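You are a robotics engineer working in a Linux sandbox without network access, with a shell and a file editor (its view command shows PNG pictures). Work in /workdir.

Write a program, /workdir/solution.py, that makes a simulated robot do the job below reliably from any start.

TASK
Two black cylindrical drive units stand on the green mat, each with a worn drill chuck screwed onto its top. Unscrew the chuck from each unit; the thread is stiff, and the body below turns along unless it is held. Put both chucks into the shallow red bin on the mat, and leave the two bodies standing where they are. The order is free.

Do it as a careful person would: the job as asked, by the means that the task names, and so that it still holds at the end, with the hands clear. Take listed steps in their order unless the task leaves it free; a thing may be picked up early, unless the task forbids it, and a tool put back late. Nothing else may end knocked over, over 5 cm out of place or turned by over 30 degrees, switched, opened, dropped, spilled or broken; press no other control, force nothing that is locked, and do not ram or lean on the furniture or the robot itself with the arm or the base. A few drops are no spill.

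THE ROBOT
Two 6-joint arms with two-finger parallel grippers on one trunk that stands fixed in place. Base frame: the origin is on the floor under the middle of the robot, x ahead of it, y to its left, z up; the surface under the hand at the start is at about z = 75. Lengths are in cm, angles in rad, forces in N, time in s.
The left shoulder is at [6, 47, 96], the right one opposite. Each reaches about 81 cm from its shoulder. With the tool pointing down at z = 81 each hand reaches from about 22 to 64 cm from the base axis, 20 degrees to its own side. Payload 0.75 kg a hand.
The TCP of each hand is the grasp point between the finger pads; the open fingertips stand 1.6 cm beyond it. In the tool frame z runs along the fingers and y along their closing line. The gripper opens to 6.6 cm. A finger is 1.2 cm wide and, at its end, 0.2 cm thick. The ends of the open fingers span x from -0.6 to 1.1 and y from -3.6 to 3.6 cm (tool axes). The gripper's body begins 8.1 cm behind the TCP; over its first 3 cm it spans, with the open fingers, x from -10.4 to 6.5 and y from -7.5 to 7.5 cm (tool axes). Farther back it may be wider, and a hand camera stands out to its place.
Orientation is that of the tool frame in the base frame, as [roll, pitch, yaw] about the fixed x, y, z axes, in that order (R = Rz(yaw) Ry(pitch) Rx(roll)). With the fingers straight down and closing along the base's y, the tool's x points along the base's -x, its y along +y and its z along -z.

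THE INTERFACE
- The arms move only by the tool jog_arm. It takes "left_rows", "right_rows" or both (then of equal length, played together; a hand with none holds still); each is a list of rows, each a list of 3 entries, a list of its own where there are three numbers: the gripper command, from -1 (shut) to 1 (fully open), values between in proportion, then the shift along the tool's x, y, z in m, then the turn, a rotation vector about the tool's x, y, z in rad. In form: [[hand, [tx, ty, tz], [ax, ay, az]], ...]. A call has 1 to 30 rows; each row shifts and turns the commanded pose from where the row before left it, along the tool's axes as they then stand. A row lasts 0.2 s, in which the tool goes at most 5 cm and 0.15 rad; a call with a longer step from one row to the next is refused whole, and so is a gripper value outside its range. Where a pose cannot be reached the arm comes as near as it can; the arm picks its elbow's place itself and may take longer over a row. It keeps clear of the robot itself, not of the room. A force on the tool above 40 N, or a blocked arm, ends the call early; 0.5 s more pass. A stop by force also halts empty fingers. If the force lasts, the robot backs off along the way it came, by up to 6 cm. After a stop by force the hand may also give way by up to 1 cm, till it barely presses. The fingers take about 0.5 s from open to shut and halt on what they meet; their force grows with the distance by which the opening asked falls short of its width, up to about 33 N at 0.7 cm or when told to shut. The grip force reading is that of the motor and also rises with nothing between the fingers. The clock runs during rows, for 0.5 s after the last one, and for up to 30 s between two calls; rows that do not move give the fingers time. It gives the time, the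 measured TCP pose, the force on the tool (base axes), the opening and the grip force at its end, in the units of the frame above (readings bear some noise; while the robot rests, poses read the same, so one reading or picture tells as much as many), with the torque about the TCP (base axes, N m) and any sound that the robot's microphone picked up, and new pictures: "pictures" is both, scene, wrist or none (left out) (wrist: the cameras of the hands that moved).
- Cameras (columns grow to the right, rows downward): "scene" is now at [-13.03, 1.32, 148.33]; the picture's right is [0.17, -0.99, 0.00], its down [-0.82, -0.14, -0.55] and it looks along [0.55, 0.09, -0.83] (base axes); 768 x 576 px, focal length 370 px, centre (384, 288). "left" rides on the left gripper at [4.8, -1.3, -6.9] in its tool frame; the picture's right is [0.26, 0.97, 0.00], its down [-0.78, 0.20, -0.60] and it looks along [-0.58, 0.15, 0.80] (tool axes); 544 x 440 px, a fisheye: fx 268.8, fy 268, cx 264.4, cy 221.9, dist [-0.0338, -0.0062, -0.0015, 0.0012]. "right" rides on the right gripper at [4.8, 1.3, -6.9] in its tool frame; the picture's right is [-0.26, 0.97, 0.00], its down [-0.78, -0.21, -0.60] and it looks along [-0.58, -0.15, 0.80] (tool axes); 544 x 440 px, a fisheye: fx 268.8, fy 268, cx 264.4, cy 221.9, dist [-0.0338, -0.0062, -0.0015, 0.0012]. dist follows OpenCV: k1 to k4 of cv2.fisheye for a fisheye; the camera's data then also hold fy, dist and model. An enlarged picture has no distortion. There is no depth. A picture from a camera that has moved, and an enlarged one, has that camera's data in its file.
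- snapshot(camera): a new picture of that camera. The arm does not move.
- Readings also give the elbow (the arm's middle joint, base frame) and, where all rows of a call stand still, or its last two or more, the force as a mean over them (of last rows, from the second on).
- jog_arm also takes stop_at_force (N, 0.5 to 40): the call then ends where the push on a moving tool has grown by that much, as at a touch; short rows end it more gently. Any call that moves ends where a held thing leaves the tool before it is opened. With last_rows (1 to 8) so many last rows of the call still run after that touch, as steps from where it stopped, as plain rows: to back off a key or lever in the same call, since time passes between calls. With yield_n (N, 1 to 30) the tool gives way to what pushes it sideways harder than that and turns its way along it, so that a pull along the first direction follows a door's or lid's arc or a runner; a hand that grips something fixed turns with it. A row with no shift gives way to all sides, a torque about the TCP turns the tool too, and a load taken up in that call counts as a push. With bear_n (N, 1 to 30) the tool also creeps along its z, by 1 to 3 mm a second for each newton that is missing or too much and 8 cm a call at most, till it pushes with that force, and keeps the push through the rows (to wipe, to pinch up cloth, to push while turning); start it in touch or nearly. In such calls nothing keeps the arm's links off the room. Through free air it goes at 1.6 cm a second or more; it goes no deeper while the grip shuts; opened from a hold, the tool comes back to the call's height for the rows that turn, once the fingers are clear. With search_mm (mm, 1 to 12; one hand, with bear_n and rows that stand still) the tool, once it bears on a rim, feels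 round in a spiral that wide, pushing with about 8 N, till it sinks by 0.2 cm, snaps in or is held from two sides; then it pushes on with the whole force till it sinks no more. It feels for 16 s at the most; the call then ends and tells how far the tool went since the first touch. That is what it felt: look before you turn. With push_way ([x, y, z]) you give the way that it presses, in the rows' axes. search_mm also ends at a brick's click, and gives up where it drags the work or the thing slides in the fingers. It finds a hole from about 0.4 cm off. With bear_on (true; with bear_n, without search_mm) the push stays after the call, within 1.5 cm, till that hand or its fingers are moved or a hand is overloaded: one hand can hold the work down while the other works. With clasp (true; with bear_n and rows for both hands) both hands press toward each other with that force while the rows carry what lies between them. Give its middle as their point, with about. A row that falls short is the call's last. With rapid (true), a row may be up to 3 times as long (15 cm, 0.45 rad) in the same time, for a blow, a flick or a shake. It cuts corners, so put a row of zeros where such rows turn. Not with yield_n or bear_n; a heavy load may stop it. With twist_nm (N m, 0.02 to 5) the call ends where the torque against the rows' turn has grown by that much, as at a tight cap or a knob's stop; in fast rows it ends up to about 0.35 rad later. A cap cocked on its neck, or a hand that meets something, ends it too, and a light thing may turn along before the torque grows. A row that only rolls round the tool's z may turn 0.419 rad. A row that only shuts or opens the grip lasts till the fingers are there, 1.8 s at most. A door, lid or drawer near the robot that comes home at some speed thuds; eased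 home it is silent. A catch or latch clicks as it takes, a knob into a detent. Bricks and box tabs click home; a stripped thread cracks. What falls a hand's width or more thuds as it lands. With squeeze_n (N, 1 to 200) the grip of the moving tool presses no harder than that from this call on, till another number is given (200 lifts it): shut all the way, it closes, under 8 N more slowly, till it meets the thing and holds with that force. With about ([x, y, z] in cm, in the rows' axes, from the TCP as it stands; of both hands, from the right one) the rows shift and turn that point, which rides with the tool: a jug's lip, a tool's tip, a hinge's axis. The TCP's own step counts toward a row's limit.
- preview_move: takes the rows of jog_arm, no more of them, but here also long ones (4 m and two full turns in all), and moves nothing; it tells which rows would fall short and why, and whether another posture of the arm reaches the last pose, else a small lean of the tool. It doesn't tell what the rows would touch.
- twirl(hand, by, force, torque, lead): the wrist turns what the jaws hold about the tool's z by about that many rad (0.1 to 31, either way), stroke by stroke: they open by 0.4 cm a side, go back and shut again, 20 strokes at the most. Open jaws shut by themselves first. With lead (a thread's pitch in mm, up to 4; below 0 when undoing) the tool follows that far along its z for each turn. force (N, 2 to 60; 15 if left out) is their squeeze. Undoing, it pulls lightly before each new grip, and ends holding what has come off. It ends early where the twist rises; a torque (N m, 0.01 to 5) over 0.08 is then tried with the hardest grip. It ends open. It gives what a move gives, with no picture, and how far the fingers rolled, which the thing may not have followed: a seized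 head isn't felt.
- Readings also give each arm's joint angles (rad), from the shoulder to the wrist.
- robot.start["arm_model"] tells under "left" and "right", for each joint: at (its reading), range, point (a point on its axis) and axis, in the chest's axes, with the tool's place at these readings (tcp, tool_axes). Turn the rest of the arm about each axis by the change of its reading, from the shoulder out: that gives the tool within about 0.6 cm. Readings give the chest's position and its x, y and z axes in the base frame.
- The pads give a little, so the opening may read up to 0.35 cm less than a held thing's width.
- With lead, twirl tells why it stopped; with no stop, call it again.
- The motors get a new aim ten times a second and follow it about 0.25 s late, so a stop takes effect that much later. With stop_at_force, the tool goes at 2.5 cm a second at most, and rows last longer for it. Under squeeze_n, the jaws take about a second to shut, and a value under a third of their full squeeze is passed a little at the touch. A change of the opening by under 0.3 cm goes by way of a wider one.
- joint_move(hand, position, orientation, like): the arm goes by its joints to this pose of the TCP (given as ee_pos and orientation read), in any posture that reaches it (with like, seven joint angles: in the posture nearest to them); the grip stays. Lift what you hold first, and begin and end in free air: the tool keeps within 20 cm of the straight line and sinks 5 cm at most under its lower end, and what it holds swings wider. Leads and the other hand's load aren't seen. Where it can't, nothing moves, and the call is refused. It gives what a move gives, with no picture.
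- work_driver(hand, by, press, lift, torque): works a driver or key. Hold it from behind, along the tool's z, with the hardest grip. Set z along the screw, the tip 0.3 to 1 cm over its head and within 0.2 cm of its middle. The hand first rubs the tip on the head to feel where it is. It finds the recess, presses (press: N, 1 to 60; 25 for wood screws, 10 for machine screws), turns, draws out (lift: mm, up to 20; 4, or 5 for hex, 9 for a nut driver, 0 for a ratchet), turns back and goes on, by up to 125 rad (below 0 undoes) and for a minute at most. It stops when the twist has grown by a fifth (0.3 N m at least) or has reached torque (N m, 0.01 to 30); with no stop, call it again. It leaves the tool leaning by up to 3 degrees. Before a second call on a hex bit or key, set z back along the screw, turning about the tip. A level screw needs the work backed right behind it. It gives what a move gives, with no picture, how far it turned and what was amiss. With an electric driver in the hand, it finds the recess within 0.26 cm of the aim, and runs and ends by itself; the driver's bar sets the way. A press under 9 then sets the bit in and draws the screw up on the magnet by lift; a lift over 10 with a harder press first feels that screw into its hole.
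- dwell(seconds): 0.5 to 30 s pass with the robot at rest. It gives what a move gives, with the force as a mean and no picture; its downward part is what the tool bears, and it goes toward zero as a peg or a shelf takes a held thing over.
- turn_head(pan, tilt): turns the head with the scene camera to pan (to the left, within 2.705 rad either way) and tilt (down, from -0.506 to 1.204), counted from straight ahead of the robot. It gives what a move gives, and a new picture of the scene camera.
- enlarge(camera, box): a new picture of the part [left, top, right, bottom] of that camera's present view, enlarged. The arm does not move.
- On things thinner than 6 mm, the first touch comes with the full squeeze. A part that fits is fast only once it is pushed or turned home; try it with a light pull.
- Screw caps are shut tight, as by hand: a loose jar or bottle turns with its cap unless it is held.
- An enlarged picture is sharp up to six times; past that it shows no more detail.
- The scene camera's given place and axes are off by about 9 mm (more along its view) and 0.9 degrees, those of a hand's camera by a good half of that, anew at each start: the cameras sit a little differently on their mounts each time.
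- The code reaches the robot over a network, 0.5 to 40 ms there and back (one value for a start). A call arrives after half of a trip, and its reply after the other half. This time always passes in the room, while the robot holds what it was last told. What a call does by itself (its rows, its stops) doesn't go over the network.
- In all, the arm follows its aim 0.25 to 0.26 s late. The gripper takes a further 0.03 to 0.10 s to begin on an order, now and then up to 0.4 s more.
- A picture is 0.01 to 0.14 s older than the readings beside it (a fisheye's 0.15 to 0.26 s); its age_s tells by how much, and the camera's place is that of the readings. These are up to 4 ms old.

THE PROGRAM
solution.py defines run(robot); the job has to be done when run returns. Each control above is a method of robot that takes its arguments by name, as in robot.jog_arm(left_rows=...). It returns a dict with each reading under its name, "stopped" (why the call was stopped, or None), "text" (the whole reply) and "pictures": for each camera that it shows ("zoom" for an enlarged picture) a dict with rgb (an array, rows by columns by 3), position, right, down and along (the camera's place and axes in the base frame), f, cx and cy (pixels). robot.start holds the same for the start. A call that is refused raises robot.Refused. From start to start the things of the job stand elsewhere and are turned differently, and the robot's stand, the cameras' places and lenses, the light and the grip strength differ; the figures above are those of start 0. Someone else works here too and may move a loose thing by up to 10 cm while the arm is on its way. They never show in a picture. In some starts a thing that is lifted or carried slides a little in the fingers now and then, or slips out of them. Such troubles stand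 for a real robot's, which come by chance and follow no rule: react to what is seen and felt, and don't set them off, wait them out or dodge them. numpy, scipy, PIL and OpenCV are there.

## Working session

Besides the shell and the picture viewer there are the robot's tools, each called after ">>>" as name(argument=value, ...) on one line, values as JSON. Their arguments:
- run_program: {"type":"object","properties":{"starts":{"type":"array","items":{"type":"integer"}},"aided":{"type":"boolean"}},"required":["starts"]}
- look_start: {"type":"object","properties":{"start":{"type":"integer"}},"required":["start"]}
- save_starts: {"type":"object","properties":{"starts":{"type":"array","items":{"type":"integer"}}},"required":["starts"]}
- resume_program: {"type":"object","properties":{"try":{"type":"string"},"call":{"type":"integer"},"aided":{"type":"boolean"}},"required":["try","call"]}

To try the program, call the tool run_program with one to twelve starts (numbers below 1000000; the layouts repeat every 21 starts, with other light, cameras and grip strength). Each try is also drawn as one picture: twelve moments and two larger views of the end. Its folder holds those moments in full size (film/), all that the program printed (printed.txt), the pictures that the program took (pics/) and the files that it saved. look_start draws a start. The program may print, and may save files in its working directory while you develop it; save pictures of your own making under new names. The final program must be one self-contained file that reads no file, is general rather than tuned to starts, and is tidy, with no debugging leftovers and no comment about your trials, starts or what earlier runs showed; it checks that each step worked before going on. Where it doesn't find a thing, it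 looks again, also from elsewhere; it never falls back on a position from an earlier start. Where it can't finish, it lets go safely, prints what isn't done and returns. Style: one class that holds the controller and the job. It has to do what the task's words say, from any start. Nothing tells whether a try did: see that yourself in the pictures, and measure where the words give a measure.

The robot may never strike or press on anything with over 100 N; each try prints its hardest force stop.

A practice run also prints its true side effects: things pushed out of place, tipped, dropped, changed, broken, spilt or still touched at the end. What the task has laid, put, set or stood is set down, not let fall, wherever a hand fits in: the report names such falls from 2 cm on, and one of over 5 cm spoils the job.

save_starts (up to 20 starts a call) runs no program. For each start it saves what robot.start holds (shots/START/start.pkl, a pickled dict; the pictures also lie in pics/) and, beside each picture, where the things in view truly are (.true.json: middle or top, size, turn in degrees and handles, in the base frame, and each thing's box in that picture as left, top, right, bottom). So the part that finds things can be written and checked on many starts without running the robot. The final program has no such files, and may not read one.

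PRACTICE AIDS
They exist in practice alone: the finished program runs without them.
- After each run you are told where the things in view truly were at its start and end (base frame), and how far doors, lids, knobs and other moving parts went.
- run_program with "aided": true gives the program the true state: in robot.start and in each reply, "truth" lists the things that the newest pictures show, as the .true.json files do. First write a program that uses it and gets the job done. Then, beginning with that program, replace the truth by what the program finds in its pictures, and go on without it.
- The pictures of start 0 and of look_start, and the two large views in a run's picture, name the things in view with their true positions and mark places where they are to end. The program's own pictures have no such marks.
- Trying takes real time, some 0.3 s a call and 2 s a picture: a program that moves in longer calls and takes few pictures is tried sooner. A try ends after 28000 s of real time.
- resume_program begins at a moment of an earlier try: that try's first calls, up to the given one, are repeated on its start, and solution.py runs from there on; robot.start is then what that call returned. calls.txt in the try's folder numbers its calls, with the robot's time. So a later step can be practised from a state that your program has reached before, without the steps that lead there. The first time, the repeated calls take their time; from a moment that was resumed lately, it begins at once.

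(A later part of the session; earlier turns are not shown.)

```bash
cd /workdir; cat src/c_plan.py
```

```text
# ---------------------------------------------------------------- planning

# An open hand as balls in the tool frame: the fingers' outer edges, rail, camera, bracket and wrist.
BALLS = np.array([(x, side * y, z, r) for x, y, z, r in (
    (.5, 3.4, 1.1, .5), (.9, 4.3, -1.3, .7), (1.4, 5.2, -3.6, .9), (2.1, 5.4, -5.2, 1.1),
    (0, 5.5, -8.4, 2.7), (0, 2., -8.8, 3.3), (5.3, 1.4, -7.6, 1.2)) for side in (1, -1)]
    + [(-5, 0, -10.7, 2.), (-8.7, 0, -11, 3.), (0, 0, -14, 3.8)])
RADII = np.r_[BALLS[:, 3], 4.5, 4.5, 4.5]

# Grips: pitch of the hand, and height of its TCP over the foot.
HOLD_GRIP = np.radians(24), 4.
TURN_GRIP = np.radians(18), 10.5
UNIT_GRIPS = {HOLD_GRIP: 0, (np.radians(43), 3.9): 0, (np.radians(25), 8.6): 6}        # for sliding, with their costs
BODY_GRIPS = {HOLD_GRIP: 0, (np.radians(43), 3.9): 0, (np.radians(58), 3.9): 1}
LOOSE_GRIPS = [(np.radians(pitch), 2.4) for pitch in (40, 55, 70, 85)]
RELEASE = .6                        # how far the jaws open in the bin
APART = np.radians(110)             # least angle between the two hands on one unit
HEADINGS = {hand: side * np.radians(np.arange(-30, 106, 5)) for hand, side in SIDE.items()}
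CELL = 1.5
STEPS = [(i, j) for i in (-1, 0, 1) for j in (-1, 0, 1) if i or j]
EFFORT = 10.                        # cost of one more grasp, in the units of penalty()


def grasp_pose(foot, axis, heading, grip, back=0.):
    """The hand round a part, or drawn back from it and a little upward."""
    R = leaning(axis) @ pointing(heading, grip[0])
    return foot + (grip[1] + back ** 2 / 50) * axis - back * R[:, 2] - .3 * R[:, 0], R


def overhead(scene, p):
    """The point above p, or as near as the shelf allows, where a hand is well above everything."""
    return np.minimum(p * [1, 1, 0] + (MAT + 21) * UP, [scene['shelf'] - 8, np.inf, np.inf])


def way_in(scene, foot, heading, grip):
    """Poses that lead from a high lookout to the grasp, sinking before they go on.  foot may be many."""
    high = overhead(scene, foot - 14 * about_z(heading)[:, 0])
    near = [grasp_pose(foot, UP, heading, grip, back) for back in (9, 4.5, 0)]
    return [(high + (near[0][0] - high) * [s ** 1.5, s ** 1.5, s], pointing(heading, (1 - s) * np.radians(55) + s * grip[0]))
            for s in (0, .35, .7)] + near


def arm_balls(shoulder, p, R):
    """Centres of the balls of hand and forearm, and how far the joints are from awkward angles."""
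    wrist = p - HAND * R[..., 2]
    reach, out = norm(wrist - shoulder)[..., None], unit(wrist - shoulder)
    along = (reach ** 2 + UPPER_ARM ** 2 - FOREARM ** 2) / (2 * reach)
    rise = np.sqrt((UPPER_ARM ** 2 - along ** 2).clip(0)) * unit(UP - out * out[..., 2:])
    elbow = shoulder + along * out + rise
    forearm = unit(wrist - elbow)
    bend = np.arccos((forearm * R[..., 2]).sum(-1).clip(-1, 1))
    centres = np.concatenate([p[..., None, :] + BALLS[:, :3] @ R.swapaxes(-1, -2),
                              wrist[..., None, :] - [[0], [7], [14]] * forearm[..., None, :]], -2)
    return centres, np.minimum.reduce([58.2 - reach[..., 0], reach[..., 0] - 22, elbow[..., 2] - shoulder[2] - 5,
                                       15 * (bend - .2), 15 * (1.7 - bend)])


def from_part(points, part):
    d = points - part['foot']
    d[..., 2] -= d[..., 2].clip(0, part['shape'][-1][0] - 1.6)
    return norm(d) - 2.6


def from_shelf(scene, points):
    return np.hypot((scene['shelf'] - points[..., 0]).clip(0), (SHELF[0] - points[..., 2]).clip(0))


def gaps(scene, points, parts):
    """How far each point is from the bin, the shelf and these standing parts."""
    d = np.abs((points - scene['bin']['at'] - BIN_HALF * UP) @ about_z(scene['bin']['yaw'])) - BIN_HALF
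    return np.minimum.reduce([norm(d.clip(0)), from_shelf(scene, points)] + [from_part(points, part) for part in parts])


def room(scene, hand, poses, parts):
    """The least clearance of the arm in these poses, whose positions may each be many.  Leeway makes margins smaller."""
    p, R = (np.array(column) for column in zip(*poses))
    centres, slack = arm_balls(scene['shoulder'][hand], np.moveaxis(p, 0, -2), R)
    return np.minimum((gaps(scene, centres, parts) - RADII).min((-2, -1)) + scene['leeway'] / 2, slack.min(-1) + scene['leeway'])


def standing_room(scene, feet, parts):
    """Clearance of a part that stands at each of these feet."""
    return np.minimum(gaps(scene, feet + UP, parts) - 3.2, scene['mat'](feet) - 3.2)


def penalty(clearance):
    return np.where(clearance > .4, 5 * (2.6 - clearance).clip(0) ** 2, np.inf)


def entering(scene, hand, headings, grip, feet, parts):
    """Cost of the way in from each heading, higher where such a grasp has failed."""
    cost = penalty(np.array([room(scene, hand, way_in(scene, feet, heading, grip), parts) for heading in headings]))
    for who, heading, foot in scene['failed']:
        cost += np.multiply.outer(np.abs(headings - heading) < .1, norm(feet - foot) < 2.5) * (who == hand) * 1.5 * EFFORT
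    return cost


def slides(scene, part, parts, targets):
    """For each target the cheapest way to slide a part there: cost, hand, grip, heading and route."""
    foot = part['foot']
    grid = lattice(*(at + CELL * np.arange((low - at) // CELL, (high - at) // CELL + 2)
                     for at, low, high in zip(foot, np.minimum(foot, [38, -40, 0])[:2], np.maximum(foot, [76, 40, 0]))))
    start, *ends = (np.unravel_index(norm(grid - at).argmin(), grid.shape[:2]) for at in (foot, *targets))

    def onward(cost, toll):
        padded = np.pad(cost, 1, constant_values=np.inf)
        return np.array([padded[1 + i:, 1 + j:][:len(cost), :len(cost[0])] + np.hypot(i, j) * toll for i, j in STEPS])

    floor = standing_room(scene, grid, parts)
    for at in (start, *ends):
        floor[at] = max(floor[at], .5)
    best = [(np.inf,)] * len(targets)
    for hand in SIDE:
        for grip, extra in (UNIT_GRIPS if part['shape'] is UNIT else BODY_GRIPS).items():
            for heading, first in zip(HEADINGS[hand][::2], entering(scene, hand, HEADINGS[hand][::2], grip, foot, parts)):
                if np.isinf(first):
                    continue
                toll = .3 + .15 * penalty(np.minimum(floor, room(scene, hand, [grasp_pose(grid, UP, heading, grip)], parts)))
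                cost = np.full(toll.shape, np.inf)
                cost[start] = EFFORT + extra + first
                while ((step := onward(cost, toll)).min(0) < cost - 1e-6).any():
                    cost = np.minimum(cost, step.min(0))
                total = np.array([cost[at] for at in ends])
                within = np.flatnonzero(total < [plan[0] for plan in best])
                for k, last in zip(within, penalty(room(scene, hand, way_in(scene, targets[within], heading, grip), parts))):
                    if total[k] + last < best[k][0]:
                        at, route = ends[k], [targets[k]]
                        while at != start:
                            i, j = STEPS[step[:, at[0], at[1]].argmin()]
                            at = at[0] + i, at[1] + j
                            route.insert(0, grid[at])
                        best[k] = total[k] + last, hand, grip, heading, np.array(route)
    return best


def setups(scene, feet, parts):
    """For each foot the cheapest way to hold and turn: cost, holder, its heading, the turner's two headings.

    The first foot is where the unit stands, which is worth some leeway.
    """
    scene = dict(scene, leeway=scene['leeway'] + .7 * (np.arange(len(feet)) == 0))
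    best, least = [(np.inf,)] * len(feet), np.full(len(feet), np.inf)
    for holder, turner in OTHER.items():
        far = norm((scene['bin']['at'] - scene['shoulder'][turner])[:2])
        if far > 71:
            continue
        holds, turns = HEADINGS[holder][15:], HEADINGS[turner][12:]
        hold = entering(scene, holder, holds, HOLD_GRIP, feet, parts)
        enter = entering(scene, turner, turns, TURN_GRIP, feet, parts)
        sweep = np.array([room(scene, turner, [grasp_pose(feet, UP, heading, TURN_GRIP)], parts) for heading in turns])
        for wide in range(len(turns)):
            for narrow in range(max(wide - 9, 0), wide - 2):
                spare = np.abs(holds - turns[narrow]) - APART
                total = 2 * (hold + np.where(spare > -1e-6, 60 * (.35 - spare).clip(0) ** 2, np.inf)[:, None] + enter[wide]
                             + penalty(sweep[narrow:wide + 1].min(0)) + 40 / (wide - narrow) + max(far - 62, 0))
                for k in np.flatnonzero(total.min(0) < least):
                    least[k] = total[:, k].min()
                    best[k] = least[k], holder, holds[total[:, k].argmin()], (turns[wide], turns[narrow])
    return best


def costs(plans):
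    return np.array([plan[0] for plan in plans])


def swept(scene, foot, slide, setup):
    """Centres and radii of the balls that fill the room which a slide and a setup take."""
    poses, balls = [], [np.c_[[foot + 2 * UP], [3.2]]]
    if len(slide) > 1:
        _, hand, grip, heading, route = slide
        poses += [(hand, pose) for at in route[[0, -1]] for pose in way_in(scene, at, heading, grip)]
        poses += [(hand, grasp_pose(at, UP, heading, grip)) for at in route]
        balls.append(np.c_[route + 2 * UP, np.full(len(route), 3.2)])
    if len(setup) > 1:
        _, holder, heading, turns = setup
        poses += [(holder, pose) for pose in way_in(scene, foot, heading, HOLD_GRIP)]
        poses += [(OTHER[holder], pose) for pose in way_in(scene, foot, turns[0], TURN_GRIP)]
        poses += [(OTHER[holder], grasp_pose(foot, UP, at, TURN_GRIP)) for at in np.linspace(*turns, 5)]
    return np.vstack(balls + [np.c_[arm_balls(scene['shoulder'][hand], *pose)[0], RADII] for hand, pose in poses])


def way_home(scene, part, places, parts=()):
    """Cost of sliding a part's body home from each of these places."""
    away = costs(slides(scene, dict(part, foot=part['home'], shape=BODY), parts, places))
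    return np.where(norm(places - part['home']) < NEAR, 0, away)


def parking(scene, part, other):
    """Free places, and the cost of sliding a part to each."""
    places = lattice(np.arange(40, 73, 3.), np.arange(-39, 40, 3.)).reshape(-1, 3)
    places = np.vstack([part['home'], places[standing_room(scene, places, [other]) > 3]])
    return places, costs(slides(scene, part, [other], places))


def errand(scene, part, other):
    """The cheapest slides after which a unit can be unscrewed, or a body is home: cost and (part, target)s."""
    def options(parts):
        there = [(0,) if norm(spot - part['foot']) == 0 else plan for spot, plan in zip(spots, slides(scene, part, parts, spots))]
        work = setups(scene, spots, parts) if part['shape'] is UNIT else [(0,)]
        return costs(there) + costs(work) + back, there, work

    spots = part['home'][None]
    if part['shape'] is UNIT:
        spots = lattice(np.arange(40, 62, CELL), np.arange(-12, 13, CELL)).reshape(-1, 3)
        spots = np.vstack([part['foot'], spots[standing_room(scene, spots, []) > 1.8]])
    back = way_home(scene, part, spots).clip(max=300)
    total = options([other])[0]
    best = total.min() + way_home(scene, other, other['foot'][None])[0].clip(max=300), total.argmin(), []
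    parks, aside = parking(scene, other, part)
    aside += way_home(scene, other, parks)
    parks, aside = parks[aside < best[0]], aside[aside < best[0]]
    total, there, work = options([])
    for k in np.argsort(total):
        if total[k] + aside.min(initial=np.inf) < best[0]:
            balls = swept(scene, spots[k], there[k], work[k])
            clearance = (from_part(balls[:, None, :3], dict(other, foot=parks)) - balls[:, 3:]).min(0)
            cost = total[k] + aside + penalty(clearance - 1)
            if cost.min() < best[0]:
                best = cost.min(), k, [(other, parks[cost.argmin()])]
    cost, k, moves = best
    return cost, moves + [(part, spots[k])] * bool(norm(spots[k] - part['foot']))


def handover(scene, part, other):
    """Like errand, for a part that no single slide takes far enough: a slide to where another grip can go on."""
    places, cost = parking(scene, part, other)
    onward = way_home(scene, part, places, [other]) if part['shape'] is BODY else 2 * norm(places - [48, 0, MAT])
    cost = np.where(norm(places - part['foot']) > 4, cost + onward, np.inf)
    return cost.min(), [(part, places[cost.argmin()])]


def next_errand(scene, parts, due, planner):
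    """Of the parts that are due, the one to see to first, and the slides to that end."""
    plans = []
    for part, other in (parts, parts[::-1]):
        if due(part):
            cost, moves = planner(scene, part, other)
            if part['shape'] is BODY and due(other):
                cost += min(errand(scene, other, dict(part, foot=part['home']))[0], 300)
            plans.append((cost, part, moves))
    return min(plans, key=lambda plan: plan[0])


def pickup(scene, chuck, parts):
    """The cheapest way to take up a loose chuck: cost, hand, heading and grip."""
    skews = np.radians(np.arange(0, 360, 10))
    headings = (heading_of(chuck['along']) + skews + np.pi) % (2 * np.pi) - np.pi
    askew = 0 if chuck['along'][2] > .7 else np.where(np.abs(np.sin(skews)) < .55, 80 * np.sin(skews) ** 2, np.inf)
    plans = []
    for nudge in (0, 1.5, 3):
        tray = dict(scene['bin'], at=scene['bin']['at'] + nudge * unit(scene['bin']['at'] - chuck['foot']))
        for hand in SIDE:
            far = max(norm((tray['at'] - SHOULDER[hand])[:2]) - 62, 0) ** 2
            for grip in LOOSE_GRIPS:
                cost = entering(dict(scene, bin=tray, leeway=nudge / 3), hand, headings, grip, chuck['foot'], parts)
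                cost += askew + far + 15 * nudge
                plans.append((cost.min(), hand, headings[cost.argmin()], grip))
    return min(plans)


def bin_places(scene):
    """Places on the bin's floor, each with its cost."""
    tray = scene['bin']
    return [(tray['at'] + about_z(tray['yaw']) @ [along, 0, BIN_FLOOR], 2 * (5.5 - abs(along))) for along in (-5.5, -4, -2, 2, 4, 5.5)]


def mat_places(scene, parts):
    """Free places on the mat, each with its cost."""
    places = lattice(np.arange(40, 57, 8.), np.arange(-36, 37, 12.)).reshape(-1, 3)
    return [(place, 0) for place in places[standing_room(scene, places, parts) > 4]]


def delivery(scene, hand, q, offset, parts, balls, places):
    """The cheapest way to take a chuck from these joint angles to one of these places: cost and poses."""
    def crowding(poses):
        p, R = (np.array(column) for column in zip(*poses))
        centres = np.concatenate([arm_balls(SHOULDER[hand], p, R)[0], (p + .7 * R[..., 0])[:, None]], 1) - offset
        centres[:, :8] -= np.sign(BALLS[:8, 1:2]) * R[:, None, :, 1] * (1 - RELEASE) * 1.65
        local = (centres - tray['at']) @ about_z(tray['yaw'])
        d = np.abs(local[..., :2]) - BIN_HALF[:2] + .3
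        walls = np.hypot(norm(d.clip(0)) + d.max(-1).clip(max=0), (local[..., 2] - 2 * BIN_HALF[2]).clip(0)) - .3
        taken = norm(local[..., None, :] - scene['contents'][::4]).min(-1, initial=99)
        arm = (norm(centres[..., None, :] - balls[:, :3]) - balls[:, 3]).min(-1, initial=99) - .5
        gap = np.minimum.reduce([walls, taken, arm, from_shelf(scene, centres)] + [from_part(centres, part) for part in parts])
        return 8 * max(2 - (gap - np.r_[RADII, 2.6]).min(), 0) ** 2

    tray, start, options = scene['bin'], forward(hand, q), []
    for place, cost in places:
        for heading in heading_of(place - SHOULDER[hand]) + np.radians(np.arange(-75, 76, 15)):
            for pitch in np.radians([45, 60, 75]):
                down = place + offset + about_z(heading) @ [-.3, 0, 3.6], pointing(heading, pitch)
                hover = down[0] + 8 * UP, down[1]
                options.append((cost + crowding(through([hover, down], 3)), hover, down))
    best = np.inf, None
    for cost, hover, down in sorted(options, key=lambda option: option[0]):
        cost += .1 * norm(hover[0] - start[0]) + 2 * norm(turn_vector(start[1].T @ hover[1]))
        for rise in (0, 7):
            if cost + rise < best[0]:
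                over = [(np.r_[pose[0][:2], max(start[0][2], hover[0][2]) + rise], pose[1]) for pose in (start, hover)]
                poses = through([start, *over, hover, down], 3, .15)
                bad = strain(joint_path(hand, poses, q))
                if bad < .1:
                    total = cost + rise + 100 * max(bad + .05, 0) + crowding(poses[5:-3] or poses)
                    best = min(best, (total, [*over, hover, down]), key=lambda plan: plan[0])
    return best
```

```bash
cd /workdir; sed -n 1,260p src/d_ctl.py
```

```text
# ---------------------------------------------------------------- the robot and its job

PARK = {hand: np.array([.1 * side, -.7, 2.05, 0, 1.5, 0]) for hand, side in SIDE.items()}
VIEWS = [(0., .8), (.3, .9), (-.3, .9)]         # pan and tilt of the head
SEEN = .2                                       # least score of a part that is really there
HOLDING = 3.2, 5.                               # opening of jaws that hold a part
CHUCK_AREA = 5.5                                # least area of the bin that one more chuck hides
PATIENCE = 10                                   # steps that may fail before the rest of the work is given up


class Job:
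    def __init__(self, robot):
        self.robot, self.state = robot, robot.start
        self.command = {hand: self.pose(hand) for hand in SIDE}
        self.opening = {hand: 1. for hand in SIDE}
        self.load = {hand: 0. for hand in SIDE}
        self.trail = {hand: [] for hand in SIDE}                # the poses by which a hand came from free air
        self.offset = {hand: np.zeros(3) for hand in SIDE}      # from where the head sees a thing to where a hand finds it
        self.offsets = {hand: [] for hand in SIDE}
        self.scene = dict(shoulder=dict(SHOULDER), failed=[], leeway=0., odd=np.zeros(MAP.shape[:2]))
        self.mount, self.parts, self.binned, self.failures = {}, [], 0, 0
        self.view = self.loose = self.carrier = None

    # ------------------------------------------------------------ readings

    def call(self, name, **arguments):
        reply = getattr(self.robot, name)(**arguments)
        if 'left_ee_pos' in reply:
            self.state = reply
        return reply

    def pose(self, hand):
        return np.array(self.state[hand + '_ee_pos']), Rotation.from_euler('xyz', self.state[hand + '_orientation']).as_matrix()

    def joints(self, hand):
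        return np.delete(self.state[hand + '_joint angles'], 2) * JOINT_SIGN[hand]

    def width(self, hand):
        return self.state[hand + '_grip_width']

    def holds(self, hand):
        return self.opening[hand] < 0 and HOLDING[0] < self.width(hand) < HOLDING[1]

    @staticmethod
    def check(condition, trouble):
        if not condition:
            raise RuntimeError(trouble)

    # ------------------------------------------------------------ moving

    def play(self, hand, poses):
        """Command these poses, one a row or slower.  Tells whether the arm went through unstopped."""
        poses = [self.command[hand], *through([self.command[hand], *poses], 4.8, .145)]
        rows = [[self.opening[hand], (R.T @ (P - p) / 100).tolist(), turn_vector(R.T @ Q).tolist()]
                for (p, R), (P, Q) in zip(poses, poses[1:])]
        for first in range(0, len(rows), 30):
            reply = self.call('jog_arm', **{hand + '_rows': rows[first:first + 30]})
            if reply['stopped'] or 'now the measured' in reply['text']:
                self.command[hand] = self.pose(hand)
                return False
        self.command[hand] = poses[-1]
        return True

    def glide(self, hand, path, load=None):
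        """Follow joint angles, each joint led by its friction and by a load (N), and end with the joints at ease."""
        q = self.joints(hand)
        load = self.load[hand] if load is None else load
        at_wrist = jacobian(hand, q, 1)
        lead = -at_wrist @ (self.state[hand + '_ft_force'] + load * UP) / STIFFNESS
        commanded = joint_path(hand, [self.command[hand]], q)
        ease = (0 if commanded is None else commanded[0] - q) - lead
        ease += (jacobian(hand, q, 2) - at_wrist) @ UP * (load - self.load[hand]) / STIFFNESS
        self.load[hand] = load
        back, on = (np.array([FRICTION_BACK, FRICTION_ON]) + np.outer([-.03, .2], [0, 1, 0, 0, 0, 0]) * load) / STIFFNESS
        poses = []
        for goal in path:
            d, q = 10 * (goal - q), goal
            lead = np.where(d > 0, np.maximum(lead, np.minimum(on, lead + d)), np.minimum(lead, np.maximum(back, lead + d)))
            poses.append(forward(hand, q + ease + lead))
        return self.play(hand, poses + poses[-1:] * 2 + [forward(hand, q + ease)])

    def follow(self, hand, *stations, step=2., load=None):
        """Go through these poses in straight lines."""
        path = joint_path(hand, through([self.pose(hand), *stations], step), self.joints(hand))
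        self.check(path is not None and (np.abs(path - path.clip(JOINT_MIN, JOINT_MAX)) < .03).all(), 'a pose is out of reach')
        return self.glide(hand, path, load)

    def goto(self, hand, *stations, within=.3, **options):
        """Like follow, and then correct till the hand is at the last pose."""
        for _ in range(4):
            done = self.follow(hand, *stations, **options)
            p, R = self.pose(hand)
            misses = [max(norm(P - p), 12 * norm(turn_vector(R.T @ Q))) for P, Q in stations]
            if misses[-1] < within:
                return
            stations = stations[-1 if done else np.argmin(misses):]
        self.check(misses[-1] < within + 1, f'the {hand} hand does not get to its pose')

    def pose_wrist(self, hand, wrist):
        """Park the arm, drawn in and out of the head's view, with these angles of the wrist's joints."""
        q = np.r_[PARK[hand][:3], wrist]
        p, R = forward(hand, q)
        for _ in range(3):
            reply = self.call('joint_move', hand=hand, position=p.tolist(), like=np.insert(q * JOINT_SIGN[hand], 2, 0).tolist(),
                              orientation=Rotation.from_matrix(R).as_euler('xyz').tolist())
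            self.command[hand] = self.pose(hand) if reply['stopped'] else (p, R)
            if not reply['stopped']:
                return
        raise RuntimeError(f'the {hand} arm is stopped on its way')

    def swing_arm(self, hand, q):
        """Take the arm between its parking place and the air over the mat."""
        for _ in range(3):
            if self.glide(hand, np.linspace(self.joints(hand), q, 22)[1:]):
                return
        raise RuntimeError(f'the {hand} arm is stopped on its way')

    def grip(self, hand, opening):
        self.opening[hand] = opening
        self.play(hand, [self.command[hand]])

    def advance(self, hand, *stations, **options):
        """Go on, and note the way back."""
        self.trail[hand] += [self.pose(hand), *stations[:-1]]
        self.goto(hand, *stations, **options)

    def withdraw(self, hand):
        """Let go of all but a loose chuck, leave the way the hand came, and park it out of the head's view."""
        if self.carrier == hand and not self.holds(hand):
            self.carrier = None
        if self.carrier != hand and self.opening[hand] < 0:
            self.glide(hand, [self.joints(hand)], 0.)
            self.grip(hand, 1.)
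        way, self.trail[hand] = self.trail[hand][::-1], []
        if way:
            try:
                self.goto(hand, *way, within=2.5, step=2.5)
            except RuntimeError:
                p, R = self.pose(hand)
                self.play(hand, through([(p, R), (p - 5 * R[:, 2], R), (overhead(self.scene, p - 9 * R[:, 2]), R)]))
        if self.parts and np.abs(self.joints(hand) - PARK[hand])[:3].max() > .15:
            self.swing_arm(hand, np.r_[PARK[hand][:3], self.joints(hand)[3:]])
        if self.carrier != hand and np.abs(self.joints(hand) - PARK[hand]).max() > .15:
            self.pose_wrist(hand, PARK[hand][3:])
        if 0 < self.opening[hand] < 1:
            self.grip(hand, 1.)

    # ------------------------------------------------------------ looking

    def hand_picture(self, hand):
        """A picture with the camera's true place in the hand, and with the fingers marked as hidden."""
        picture, (p, R) = dict(self.call('snapshot', camera=hand)['pictures'][hand]), self.pose(hand)
        if self.mount.get(hand, [0])[-1] < .55 and self.opening[hand] == 1:
            found = fit_mount(picture, R.T @ (picture['position'] - p), camera_axes(picture) @ R, self.width(hand))
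            self.mount[hand] = max(found, self.mount.get(hand, found), key=lambda mount: mount[-1])
        place, axes, _ = self.mount[hand]
        picture['position'] = p + R @ place
        picture['right'], picture['down'], picture['along'] = axes @ R.T
        picture['hidden'] = finger_mask(picture, place, axes, self.width(hand))
        return picture

    def look(self, hand, part, foot, axis, spread):
        """Foot and axis of a part as the hand sees them.  One that the other hand holds can be trusted to be there."""
        *found, score = fit_part(self.hand_picture(hand), part, foot, axis, spread, .025)
        self.check(score > .7 * SEEN or spread < .5, f'the {hand} hand has lost sight of its part')
        return found if score > .7 * SEEN else (foot, axis)

    def close_up(self, point, half):
        """An enlargement of the head's view that shows so many cm round a point."""
        at, size = project(self.view, point), half * self.view['f'] / norm(point - self.view['position']) * np.array([4 / 3, 1])
        limit = np.array(self.view['rgb'].shape[1::-1])
        at = at.clip(size, limit - size)
        return self.call('enlarge', camera='scene', box=np.r_[at - size, at + size].astype(int).tolist())['pictures']['zoom']

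    def inspect(self, foot, others):
        """The unit or bare body that stands within a few cm of this place, or None."""
        near = self.close_up(foot + 6 * UP, 13)
        in_front = [other for other in others if other['foot'][0] < foot[0]]
        near['hidden'] = covered(near, self.scene['bin'], []) & redness(near) | behind(near, in_front)
        for shape in (UNIT, BODY):
            at, _, score = fit_solid(near, shape, foot, UP, (1, 1, .01), .001)
            if score > SEEN and all(norm(at - other['foot']) > 3.5 for other in others):
                return dict(foot=at, shape=shape)

    def search(self, picture, part, others):
        """A part anywhere on the mat, or None.  One that the others hide is taken to be where it was left."""
        tried = list(others)
        for shape in (part['shape'], part['shape'], BODY, UNIT):
            picture = dict(picture, hidden=covered(picture, self.scene['bin'], tried))
            foot = max((fit_solid(picture, shape, np.array([54., y, MAT]), UP, (11, 10, .01), .001, tries=8000)
                        for y in (-28, 0, 28)), key=lambda found: found[2])[0]
            found = self.inspect(foot, others)
            if found:
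                return found
            tried.append(dict(foot=foot, shape=shape))
        if 'foot' in part and sample(behind(picture, others).astype(np.uint8), project(picture, part['foot'][None] + 5 * UP)):
            return dict(foot=part['foot'], shape=part['shape'])

    def search_chuck(self, picture):
        """A chuck that lies or stands on the mat where a hand can take it, or None."""
        for foot in new_spots(odd_map(picture, self.scene['bin'], self.parts), self.scene['odd'], self.scene['mat'])[:4]:
            near = self.close_up(foot, 11)
            near['hidden'] = covered(near, self.scene['bin'], self.parts, .3)
            near['rgb'] = .65 * near['rgb'] + 250 * (1 - unlike_mat(near['rgb'], near['hidden'], 201))[..., None]
            guesses = [dict(shape=CHUCK, along=along) for along in (UP, *(about_z(a)[0] for a in np.arange(16) * np.pi / 8))]
            fits = [(*fit_part(near, guess, foot, UP, (1.2, 1.2, .01), 0, tries=1500, seeds=16), guess) for guess in guesses]
            at, _, score, chuck = max(fits, key=lambda found: found[2])
            if score > .8 * SEEN and np.isfinite(pickup(self.scene, dict(chuck, foot=at), self.parts)[0]):
                return dict(chuck, foot=at)

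    def overview(self, pan, tilt):
        self.view = self.call('turn_head', pan=pan, tilt=tilt)['pictures']['scene']
        return self.close_up(np.array([50, 0, MAT]), 42)

    def find_things(self, picture):
        """Find the bin, what lies in it and both parts.  Tells whether they are all in the picture."""
        tray, found = find_bin(picture), [None, None]
        if tray is None:
            return False
        self.scene['bin'] = tray
        for i in np.argsort([part['foot'][0] for part in self.parts]):
            found[i] = self.inspect(self.parts[i]['foot'], list(filter(None, found)))
        for i, part in enumerate(self.parts or [dict(shape=UNIT)] * 2):
            found[i] = found[i] or self.search(picture, part, list(filter(None, found)))
        if not all(found):
            return False
        self.take_stock(picture, found)
        return True

    def take_stock(self, picture, found):
        """Note where the parts are now, whether a chuck has come into the bin, and what else is on the mat."""
        tray = self.scene['bin']
        contents = bin_contents(picture, tray)
        if not self.parts:
            self.parts = [dict(part, home=part['foot'], touched=False) for part in found]
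            mat = open_mat(picture, covered(picture, tray, found, 2), np.array([part['foot'] for part in found]))
            self.scene.update(mat=mat, shelf=find_shelf(self.view), contents=contents)
        for part, now in zip(self.parts, found):
            if not part['touched'] and not self.astray(part) and norm(now['foot'] - part['foot']) > NEAR:
                part['home'] = now['foot']          # someone else has put it there
            part.update(now, touched=False)
        if self.missing() and (len(contents) - len(self.scene['contents'])) * MAP_STEP ** 2 > CHUCK_AREA:
            self.binned += 1
        self.scene['contents'] = contents
        if not self.missing():
            self.scene['odd'] = np.maximum(self.scene['odd'], odd_map(picture, tray, self.parts))

    def survey(self):
        """Find everything, from as many views as it takes."""
        self.check(any(self.find_things(self.overview(*view)) for view in VIEWS), 'the bin and the two units are not all to be seen')
        self.loose = None
        for view in VIEWS:
            if self.missing() and not self.loose:
                self.loose = self.search_chuck(self.overview(*view))

    def missing(self):
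        """How many of the chucks that are off are neither in the hand nor were seen to arrive in the bin."""
        return max(sum(part['shape'] is BODY for part in self.parts) - bool(self.carrier) - self.binned, 0)
```

```bash
cd /workdir; sed -n 261,500p src/d_ctl.py; cat src/z_dbg.py src/x3.py src/x4.py src/y_run.py
```

```text
    @staticmethod
    def astray(part):
        return norm(part['foot'] - part['home']) > NEAR

    def others(self, part):
        return [other for other in self.parts if other is not part]

    # ------------------------------------------------------------ handling

    def reach(self, hand, part, heading, grip, onward=()):
        """Bring the open hand round a part, guided by its camera.  Gives foot and axis as this hand finds them."""
        def easiest(options):
            poses = through(shifted([*way, *onward], self.offset[hand]), 3)
            paths = [joint_path(hand, poses, q) for q in options]
            self.check(min(map(strain, paths), default=np.inf) < .15, f'the part is out of the {hand} hand\'s reach')
            return options[np.argmin([max(strain(path), 0) + .01 * np.abs(path[:, 3]).max() for path in paths])]

        def note(foot):
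            self.offset[hand] = foot - part['foot']
            self.offsets[hand].append(self.offset[hand])
            self.scene['shoulder'][hand] = SHOULDER[hand] - np.mean(self.offsets[hand], 0)

        self.scene['failed'].append((hand, heading, part['foot']))
        way, expected = way_in(self.scene, part['foot'], heading, grip), part['foot'] + self.offset[hand]
        q = easiest(postures(hand, *shifted(way, self.offset[hand])[0]))
        self.pose_wrist(hand, q[3:])
        self.swing_arm(hand, q)
        picture = self.hand_picture(hand)
        foot, axis, score = fit_part(picture, part, expected, UP, (2.5, 2.5, 1.5), .05)
        beyond = fit_part(picture, part, foot + part['foot'] - self.others(part)[0]['foot'], axis, .7, .02)
        if beyond[2] > SEEN and norm(beyond[0] - expected) < 7:     # the first was its neighbour
            foot, axis, score = beyond
        self.check(score > SEEN and norm(foot - expected) < 7, f'the {hand} hand does not find its part')
        note(foot)
        easiest([self.joints(hand)])
        for sinking, back, spread in ((shifted(way[1:3], self.offset[hand]), 9, 1.5), ([], 4.5, .6)):
            self.advance(hand, *sinking, grasp_pose(foot, axis, heading, grip, back), within=.5)
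            foot, axis = self.look(hand, part, foot, axis, spread)
        note(foot)
        part['touched'] = True
        self.advance(hand, grasp_pose(foot, axis, heading, grip), step=1)
        return foot, axis

    def close(self, hand):
        self.grip(hand, -1.)
        self.check(self.holds(hand), f'the {hand} hand has no hold')

    def slide(self, part, target):
        """Slide a part over the mat without turning it."""
        cost, *plan = slides(self.scene, part, self.others(part), target[None])[0]
        self.check(np.isfinite(cost), 'there is no way to slide a part')
        hand, grip, heading, route = plan
        self.reach(hand, part, heading, grip, [grasp_pose(at, UP, heading, grip) for at in route])
        self.close(hand)
        p, R = self.pose(hand)
        load = 1.2 if part['shape'] is BODY else 2.5 if grip[1] < 7 else 3.5
        ways = through([(p + at - part['foot'], R) for at in (part['foot'], *route[1:-1], target)], 1)
        for stretch in [ways[k:k + 7] for k in range(0, len(ways), 7)] + [ways[-1:]]:
            start = self.pose(hand)[0]
            self.follow(hand, *[(np.r_[at[:2], start[2] - .1], R) for at, _ in stretch], load=load)
            moved = self.pose(hand)[0] - start
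            self.trail[hand] = shifted(self.trail[hand], moved)
            part['foot'] = part['foot'] + moved * [1, 1, 0]
            self.check(self.holds(hand) and norm((start + moved - stretch[-1][0])[:2]) < 2.5, 'a part does not slide along')
        self.lower(hand, 3.5)
        self.scene['failed'].pop()

    def lower(self, hand, most):
        """Go down till what the hand holds rests on something.  Tells whether it does."""
        p, R = self.pose(hand)
        while (height := self.pose(hand)[0][2]) > p[2] - most:
            self.follow(hand, (np.r_[p[:2], height - 1.1], R), step=.6)
            if height - self.pose(hand)[0][2] < .55:
                return True
        return False

    def unscrew(self, part):
        """One hand holds the body; the other swings the chuck round its axis, stroke by stroke, till it lifts off."""
        def swing(start, end):
            """Drift is how the turner's idea of the unit's place changes with its heading."""
            self.follow(turner, *[grasp_pose(foot + (at - start) * drift, axis, at, TURN_GRIP) for at in np.linspace(start, end, 10)[1:]])
            return foot + (end - start) * drift

        cost, *plan = setups(self.scene, part['foot'][None], self.others(part))[0]
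        self.check(np.isfinite(cost), 'the hands do not both get to the unit')
        holder, heading, (wide, narrow) = plan
        turner, (first, last), drift = OTHER[holder], sorted((wide, narrow)), np.zeros(3)
        self.reach(holder, part, heading, HOLD_GRIP)
        self.close(holder)
        onward = [grasp_pose(part['foot'], UP, at, TURN_GRIP) for at in np.linspace(wide, narrow, 5)]
        foot, axis = self.look(turner, part, *self.reach(turner, part, wide, TURN_GRIP, onward), .4)
        self.trail[turner] += [self.pose(turner), grasp_pose(foot, axis, (3 * wide + narrow) / 4, TURN_GRIP)]
        before = foot + TURN_GRIP[1] * axis
        foot, axis = self.look(turner, part, swing(wide, narrow), axis, .6)
        drift, at, held = (foot + TURN_GRIP[1] * axis - before) / (narrow - wide), narrow, self.pose(holder)[0]
        for stroke in range(int(5 * np.pi / (last - first))):
            if stroke % 3 == 2:
                self.grip(holder, .75)          # lets the unit settle on the mat again
                self.close(holder)
            if at != first:
                foot, axis = self.look(turner, part, swing(at, first), axis, .4)
            self.goto(turner, grasp_pose(foot, axis, first, TURN_GRIP), within=.5)
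            self.close(turner)
            foot, at = swing(first, last), last
            self.trail = {hand: shifted(trail, self.pose(holder)[0] - held) for hand, trail in self.trail.items()}
            held = self.pose(holder)[0]
            self.check(self.holds(holder), 'the body has left the hand')
            if self.lifts_off(turner):
                del self.scene['failed'][-2:]
                self.carrier, part['shape'] = turner, BODY
                return
            self.grip(turner, 1.)
        raise RuntimeError('the chuck does not come off')

    def lifts_off(self, hand):
        """Pull lightly on the chuck, and lift it clear of the spindle if it comes without the body."""
        def apart():
            return self.pose(hand)[0][2] - self.pose(OTHER[hand])[0][2]

        (p, R), before = self.pose(hand), apart()
        for height, least in ((1.4, .2), (2.4, 1.), (3.3, 2.)):
            self.follow(hand, raised(hand, p, R, height), load=2.4, step=.5)
            if apart() - before < least:
                self.follow(hand, (p, R), load=0., step=.5)
                return False
        return True

    def fetch(self, chuck):
        """Take up a chuck from the mat."""
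        _, hand, heading, grip = pickup(self.scene, chuck, self.parts)
        self.reach(hand, chuck, heading, grip)
        self.close(hand)
        self.scene['failed'].pop()
        self.carrier, (p, R) = hand, self.pose(hand)
        self.follow(hand, (p + 5 * UP, R), load=2.4, step=1)

    def deliver(self, hand):
        """Set the chuck down at a free place in the bin, or on the mat once the work is given up."""
        other, (p, R), giving_up = OTHER[hand], self.pose(hand), self.failures > PATIENCE + 2
        places = mat_places(self.scene, self.parts) if giving_up else bin_places(self.scene)
        self.trail[hand] = [(overhead(self.scene, p), R), (np.r_[p[:2], MAT + 15.5], R)] if p[2] < MAT + 21 else []
        balls = np.c_[arm_balls(SHOULDER[other], *self.pose(other))[0] - self.offset[other], RADII]
        cost, way = delivery(self.scene, hand, self.joints(hand), self.offset[hand], self.parts, balls, places)
        if cost > 25 and self.trail[other]:
            self.withdraw(other)
            return self.deliver(hand)
        self.check(way, 'there is no way into the bin')
        p, R = way.pop()
        try:
            self.goto(hand, *way, within=.8)
        finally:
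            self.trail[hand] = [(overhead(self.scene, self.pose(hand)[0]), self.pose(hand)[1])]
        self.check(self.holds(hand), 'the chuck has slipped out of the hand')
        p = p if giving_up else p + self.find_bin_below(hand)
        self.advance(hand, (np.r_[p[:2], self.pose(hand)[0][2]], R), (p + 2.5 * UP, R), within=.5)
        rests = self.lower(hand, 6.5) and self.pose(hand)[0][2] < p[2] + 1.2
        self.check(rests and self.holds(hand), 'the chuck does not come to rest in the bin')
        self.glide(hand, [self.joints(hand)], 0.)
        self.grip(hand, RELEASE)
        self.carrier = None

    def find_bin_below(self, hand):
        """How far from its expected place the hand sees the bin."""
        picture, p = from_above(self.hand_picture(hand)), self.pose(hand)[0]
        ball = p + 3.2 * unit(np.random.default_rng(0).normal(size=(100, 3)))
        picture['hidden'] |= silhouette(picture, ball[ball[:, 2] < picture['position'][2] - 1])
        expected = dict(self.scene['bin'], at=self.scene['bin']['at'] + self.offset[hand])
        red = main_patches(redness(picture) & ~picture['hidden'] & silhouette(picture, bin_corners(expected, 6)))
        self.check(len(red), 'the bin is not where it was')
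        tray, mismatch = fit_bin(picture, filled(picture, red), expected, 1)
        shift = tray['at'] - expected['at']
        self.check(mismatch < .35 and norm(shift) < 4.5 and abs(tray['yaw'] - expected['yaw']) < .25, 'the bin is not where it was')
        return shift

    # ------------------------------------------------------------ the job

    def due(self, part):
        """Units come first, while there is patience left; then whatever is out of its place."""
        if self.failures < PATIENCE and any(each['shape'] is UNIT for each in self.parts):
            return part['shape'] is UNIT
        return self.astray(part)

    def fetch_due(self):
        """A fallen chuck comes before all that, unless the hands have failed at it twice."""
        if self.carrier or not self.loose or self.failures >= PATIENCE:
            return False
        tries = sum(norm(foot - self.loose['foot']) < 2.5 for _, _, foot in self.scene['failed'])
        return tries < 2 or not any(map(self.due, self.parts))

    def busy(self):
        return self.carrier or self.fetch_due() or any(map(self.due, self.parts))

    def step(self):
        """Do what is next."""
        if self.fetch_due():
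            self.fetch(self.loose)
        if not self.carrier:
            for self.scene['leeway'], planner in ((0, errand), (1, errand), (0, handover), (2, errand), (2, handover)):
                cost, part, moves = next_errand(self.scene, self.parts, self.due, planner)
                if np.isfinite(cost):
                    break
            self.check(np.isfinite(cost), 'there is no room to work')
            if moves:
                return self.slide(*moves[0])
            self.unscrew(part)
        self.deliver(self.carrier)

    def attempt(self, action, *arguments):
        """Tells whether an action went through."""
        try:
            action(*arguments)
        except (RuntimeError, self.robot.Refused) as trouble:
            print('A step failed:', trouble)
            self.failures += 1
            return False
        return True

    def report(self):
        if not self.parts:
            return 'Not done: the bin and the two units were not found.'
        undone = ['a chuck is still on its unit' for part in self.parts if part['shape'] is UNIT]
        undone += ['a body is out of its place' for part in self.parts if self.astray(part)]
        undone += ['a chuck is still in the hand'] * bool(self.carrier)
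        undone += ['a chuck is not to be seen in the bin'] * self.missing()
        return 'Not done: ' + '; '.join(undone) + '.' if undone else 'Both chucks are in the bin, and the bodies are in their places.'

    def run(self):
        for rounds_left in range(50)[::-1]:
            hands = sorted(SIDE, key=lambda hand: -self.pose(hand)[0][2])
            ready = all([self.attempt(self.withdraw, hand) for hand in hands]) and self.attempt(self.survey)
            if ready and not self.busy() or self.failures > 2 * PATIENCE or not rounds_left:
                break
            if ready:
                self.attempt(self.step)
        print(self.report())


# ======== development only
import pickle, time, builtins, traceback
_log = None
def say(*a):
    builtins.print(*a); note(*a)
def note(*a):
    global _log
    if _log is None: _log = open('log.txt', 'w')
    builtins.print(*a, file=_log, flush=True)
np.set_printoptions(precision=2, suppress=True, linewidth=200)
def crop(pic, shape, foot, axis, size=300):
    F, out, up = facing(foot, axis, np.asarray(pic['position'])); P, T, pol, _ = solid_outline(shape, out, up)
    u = project(pic, P @ F + foot)
    c = (u.min(0) + u.max(0)) / 2; r = (u.max(0) - u.min(0)).max() * .7; k = size / 2 / r
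    M = np.array([[k, 0, size / 2 - k * c[0]], [0, k, size / 2 - k * c[1]]])
    im = cv2.warpAffine((255 * (pic['rgb'][:, :, ::-1] / 255.).clip(0, 1) ** .7).astype(np.uint8), M, (size, size), flags=cv2.INTER_CUBIC)
    for v, q in zip(u @ M[:, :2].T + M[:, 2], pol): cv2.circle(im, tuple(int(round(t)) for t in v), 1, [(0, 255, 255), (0, 0, 255), (255, 100, 0)][int(q)], -1)
    return im
_fit_solid = fit_solid
def fit_solid(picture, shape, foot, axis, spread, tilt, **k):
    f, a, s = _fit_solid(picture, shape, foot, axis, spread, tilt, **k); d = Dbg.me
    if d is None or np.max(spread) > 5: return f, a, s
    n = len(d.log) - 1; name = 'U' if shape is UNIT else 'B' if shape is BODY else 'C'
    im = crop(picture, shape, f, a); cv2.putText(im, '%d %s %.2f' % (n, name, s), (3, 14), 0, .5, (0, 255, 0), 1); s > .15 * (shape is CHUCK) - .5 * (shape is not CHUCK) and cv2.imwrite('fit%03d%s%s.jpg' % (n, name, '' if not d.fits or d.fits[-1][0] != n else 'b'), im)
    d.fits.append((n, {k: v for k, v in picture.items() if k not in ('rgb', 'hidden')}, dict(d.mount), name, foot, axis, spread, tilt, f, a, s))
    mid = (shape[0][0] + shape[-1][0]) / 2
    if shape is not CHUCK or s > .15 or 'dist' in picture: note('   fit', n, name, 'foot', f, 'moved', f + mid * a - foot - mid * axis, 'tilt', np.degrees(a[:2]).round(1), 'score %.2f' % s)
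    return f, a, s
class Dbg(Job):
    me = None; verbose = True
    def __init__(self, robot):
        Dbg.me = self; self.log = []; self.fits = []; self.truth = []; self.take('start', None, robot.start); super().__init__(robot)
    def take(self, name, args, r):
        if r.get('truth'): self.truth = r['truth']
        pics = {}
        for c, p in (r.get('pictures') or {}).items():
            fn = 'p%03d_%s.png' % (len(self.log), c); cv2.imwrite(fn, p['rgb'][:, :, ::-1], [cv2.IMWRITE_PNG_COMPRESSION, 3]); pics[c] = {k: v for k, v in p.items() if k != 'rgb'}; pics[c]['file'] = fn
            if c == 'scene': self.scene_pic = p
        self.log.append((name, args, {**r, 'pictures': pics}))
        std = ('left_', 'right_', 'chest', 'head', 'clock', 'left joints', 'right joints', 'pictures', 'stops so far', 'taken')
        ex = [l for l in r['text'].split('\n') if not l.startswith(std)]
        if ex and name not in ('start', 'enlarge'): note('   >>', len(self.log) - 1, name, ' | '.join(ex)[:400])
    def call(self, name, **k):
        r = super().call(name, **k); self.take(name, k, r); return r
    def save(self): pickle.dump(self.log, open('log.pkl', 'wb')); pickle.dump(self.fits, open('fits.pkl', 'wb'))
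    def glide(self, hand, path, *a, **k):
        r = super().glide(hand, path, *a, **k); p, R = self.pose(hand); P, Q = forward(hand, path[-1]); q = self.joints(hand)
        if self.verbose: note('  glide', len(self.log) - 1, hand[0], 't%.0f' % self.state['clock'], 'p', p.round(1), 'miss', p - P, 'qmiss', ((q - path[-1]) * 1000).round().astype(int), 'tau', (-jacobian(hand, q, 1) @ self.state[hand + '_ft_force'])[:3].round(1), 'q', q[1:].round(2), 'w', self.width(hand))
        return r
    def tr(self, snap=True, near=None):
        if snap: self.call('snapshot', camera='scene')
        note('   truth', len(self.log) - 1, *['%s %s %d/%d' % (t['name'][0], t['centre'], t['yaw'], t['tilt']) for t in self.truth if t['name'] != 'parts tray' and t['centre'][2] < 112 and t['centre'][0] < 90 and (near is None or norm(np.array(t['centre'][:2]) - near[:2]) < 7.5)])
    def zoom(self, P, half):
        pic = self.scene_pic; u = project(pic, np.array(P, float)); r = half * pic['f'] / norm(np.array(P) - pic['position'])
        return self.call('enlarge', camera='scene', box=[int(max(0, u[0] - r * 4 / 3)), int(max(0, u[1] - r)), int(min(768, u[0] + r * 4 / 3)), int(min(576, u[1] + r))])
    def true_scene(self):
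        self.call('snapshot', camera='scene'); T = self.truth
        b = [t for t in T if t['name'] == 'parts bin' and t['centre'][2] < 80 and t['centre'][0] < 70][0]
        return dict(at=np.r_[b['centre'][:2], MAT], yaw=np.radians(b['yaw'])), [dict(shape=UNIT, foot=np.r_[t['centre'][:2], MAT], axis=UP) for t in T if t['name'] == 'drive unit']
    def brief(self):
        return ' '.join('%s%s %d/%d' % (t['name'][0], t['centre'], t['yaw'], t['tilt']) for t in self.truth if t['name'] != 'parts tray' and t['centre'][2] < 112 and t['centre'][0] < 90)
    def survey(self):
        super().survey(); self.tr(False); b = self.scene['bin']
        note('SURVEY', len(self.log) - 1, 'bin', b['at'][:2], '%.0f' % np.degrees(b['yaw']), 'contents', len(self.scene['contents']), self.binned, *[('U' if p['shape'] is UNIT else 'B', p['foot'][:2], p['home'][:2]) for p in self.parts])
    def report(self):
        r = super().report(); say(r); return ''
    def attempt(self, action, *a):
        def loud(*a):
            try: action(*a)
            except self.robot.Refused as e: say('REFUSED', len(self.log) - 1, str(e)[:100]); raise
        return super().attempt(loud, *a)
    def fetch(self, c):
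        note('FETCH', len(self.log) - 1, c['foot'], c['along']); super().fetch(c)
    def slide(self, part, target):
        note('SLIDE', len(self.log) - 1, part['foot'][:2], target[:2]); super().slide(part, target)
        if self.truth: self.tr()
    def reach(self, hand, part, heading, grip, onward=()):
        note('REACH', len(self.log) - 1, hand, 'heading %.0f' % np.degrees(heading), 'pitch %.0f' % np.degrees(grip[0])); r = super().reach(hand, part, heading, grip, onward); note('  offset', self.offset[hand], r[0] - part['foot']); return r
    def close(self, hand):
        try: super().close(hand)
        finally: note('  closed', hand, self.width(hand))
    def lifts_off(self, hand):
        if self.truth: self.tr(False)
        n = len(self.log); d = lambda r: r[hand + '_ee_pos'][2] - r[OTHER[hand] + '_ee_pos'][2]; d0 = d(self.state)
        r = super().lifts_off(hand); note('  PULL', r, *['%.2f' % (d(l[2]) - d0) for l in self.log[n:] if 'left_ee_pos' in l[2]]); return r
    def unscrew(self, part):
        note('UNSCREW', len(self.log) - 1); super().unscrew(part)
    def deliver(self, hand):
        note('DELIVER', len(self.log) - 1); super().deliver(hand); self.tr()
    def check(self, condition, trouble):
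        if not condition:
            say('TROUBLE', len(self.log) - 1, trouble); self.call('snapshot', camera='scene'); self.tr(False)
        super().check(condition, trouble)
_fit_bin = fit_bin
def fit_bin(picture, red, tray, rise):
    t, m = _fit_bin(picture, red, tray, rise); d = Dbg.me
    if d and rise:
        im = picture['rgb'][:, :, ::-1].copy(); im[picture['hidden']] //= 3; im[red & ~picture['hidden']] |= np.array([90, 0, 0], np.uint8)
        cv2.polylines(im, [cv2.convexHull(project(picture, bin_corners(t)).astype(np.int32))], True, (0, 255, 0)); cv2.imwrite('bin%03d.jpg' % (len(d.log) - 1), im)
        note('   binfit', t['at'] - tray['at'], '%.1f' % np.degrees(t['yaw'] - tray['yaw']), 'mismatch %.2f' % m)
    return t, m
print = note
def run(robot):
    x = Dbg(robot)
    try: experiment(x)
    except Exception: note(traceback.format_exc()); say(traceback.format_exc()[-500:])
    finally: x.save()
def experiment(x):
    x.run(); say('end', len(x.log), 't%.0f' % x.state['clock'], 'cpu%.0f' % time.process_time())
class Dbg(Dbg):
    drops = 0; armed = False
    def deliver(self, hand):
        off = sum(p['shape'] is BODY for p in self.parts)
        self.armed = self.drops < off
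        super().deliver(hand)
    def goto(self, hand, *stations, **k):
        if self.armed and self.carrier == hand:
            self.armed = False; self.drops += 1
            poses = through([self.pose(hand), *stations], 2)
            rng = np.random.default_rng(int(self.state['clock'] * 10))
            n = int(rng.uniform(.03, .35) * len(poses))
            self.follow(hand, *poses[:n + 1]); self.grip(hand, 1.); self.call('dwell', seconds=2); self.grip(hand, -1.); self.tr()
            say('DROPPED', len(self.log) - 1, self.pose(hand)[0], self.brief())
        return super().goto(hand, *stations, **k)
def experiment(x):
    x.run(); say('end', len(x.log), 't%.0f' % x.state['clock'], 'cpu%.0f' % time.process_time())


def run(robot):
    Job(robot).run()
```

```bash
cd /workdir; cat dev/lib.py dev/m.py dev/t_scale.py; ls dev; ls shots | head -50; ls shots/0; df -h . | tail -1
```

```text
import glob,pickle,time,sys
exec(''.join(open(f).read() for f in sorted(glob.glob('/workdir/src/[a-h]_*.py'))))
np.set_printoptions(precision=2,suppress=True,linewidth=200)
def load_fits(run):
    log=pickle.load(open(run+'/log.pkl','rb')); out=[]
    for n,pic,mount,name,foot,axis,spread,tilt,f,a,s in pickle.load(open(run+'/fits.pkl','rb')):
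        cam=list(log[n][2]['pictures'])[0]; pic=dict(pic); pic['rgb']=cv2.imread(f'{run}/p{n:03d}_{cam}.png')[:,:,::-1].copy()
        if cam in mount: pic['hidden']=finger_mask(pic,*mount[cam],next(l[2][cam+'_grip_width'] for l in log[n::-1] if cam+'_grip_width' in l[2]))
        out.append(dict(n=n,pic=pic,name=name,foot=foot,axis=axis,spread=spread,tilt=tilt,f=f,a=a,s=s,cam=cam,run=run))
    return out
import sys,cv2,numpy as np,glob
# montage: out cols height gamma files...
cols,H,g=int(sys.argv[1]),int(sys.argv[2]),float(sys.argv[3])
ims=[]
for f in sys.argv[4:]:
    im=cv2.imread(f); im=(255*(im/255.)**g).astype(np.uint8); W=H*4//3
    k=min(H/im.shape[0],W/im.shape[1]); im=cv2.resize(im,None,fx=k,fy=k,interpolation=cv2.INTER_AREA)
    c=np.zeros((H,W,3),np.uint8); c[:im.shape[0],:im.shape[1]]=im[:H,:W]
    cv2.putText(c,'/'.join(f.split('/')[1:])[-28:],(4,14),0,.45,(0,255,255),1); ims.append(c)
while len(ims)%cols: ims.append(0*ims[0])
cv2.imwrite('pics/g.png',np.vstack([np.hstack(ims[i:i+cols]) for i in range(0,len(ims),cols)]))
exec(open('/workdir/dev/lib.py').read())
k=int(sys.argv[1]); seen=set(); out=[]
runs={int(r.split('start')[1]):r for r in sorted(glob.glob('runs/02[1245]_start*'))}
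for st,run in sorted(runs.items())[k::2]:
    log=pickle.load(open(run+'/log.pkl','rb')); fits=[f for f in pickle.load(open(run+'/fits.pkl','rb')) if f[0] in (5,6) and f[3]=='U']
    T=[np.array(t['centre']) for t in log[3][2]['truth']+log[0][2]['truth'] if t['name']=='drive unit']
    for f in fits:
        pic=dict(f[1]); pic['rgb']=cv2.imread(f'{run}/p{f[0]:03d}_zoom.png')[:,:,::-1].copy(); eye=np.array(pic['position']); ray=unit(f[8]+6.5*UP-eye)
        at,_,s=fit_solid(pic,UNIT,f[8],UP,(1,1,2.5),.001,ways=np.array([[1,0,0],[0,1,0],ray]))
        d=(at[2]-MAT)/ray[2]; t=min(T,key=lambda t:norm((t-at)[:2]))
        along=np.array(log[3][2]['pictures']['scene']['along']); cor=at-along*(at[2]-MAT)/along[2]
        out.append((st,f[10],s,d,*(f[8]-t)[:2],*(cor-t)[:2],*(at-t)[:2]))
pickle.dump(out,open(f'/tmp/s{k}.pkl','wb'))
base.py
ctl.py
ctl2.py
e1.py
e10.py
e2.py
e3.py
e4.py
e5.py
e6.py
e7.py
e8.py
e9.py
grid.py
kin0.py
lay.py
lib.py
m.py
mk.sh
mounts.npy
par.sh
prof.py
src_old
src_old2
src_old3
src_old4
stops.py
t_apart.py
t_bin6.py
t_chuck.py
t_chuck2.py
t_chuck3.sh
t_chuck4.py
t_chuck5.py
t_finger.py
t_finger2.py
t_force.py
t_lay.py
t_looks.py
t_mount.py
t_mount2.py
t_mount3.py
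t_p3.py
t_plan.py
t_prof.py
t_pull.py
t_scale.py
t_scores.py
t_scores2.py
t_side.py
t_side2.py
t_spots.py
t_surv.py
t_unit.py
vis0.py
vis1.py
vis2.py
0
1
10
11
12
13
14
15
16
17
18
19
2
20
3
4
5
6
7
8
9
pics
start.pkl
/dev/vda        252G  7.2G   74G   9% /
```

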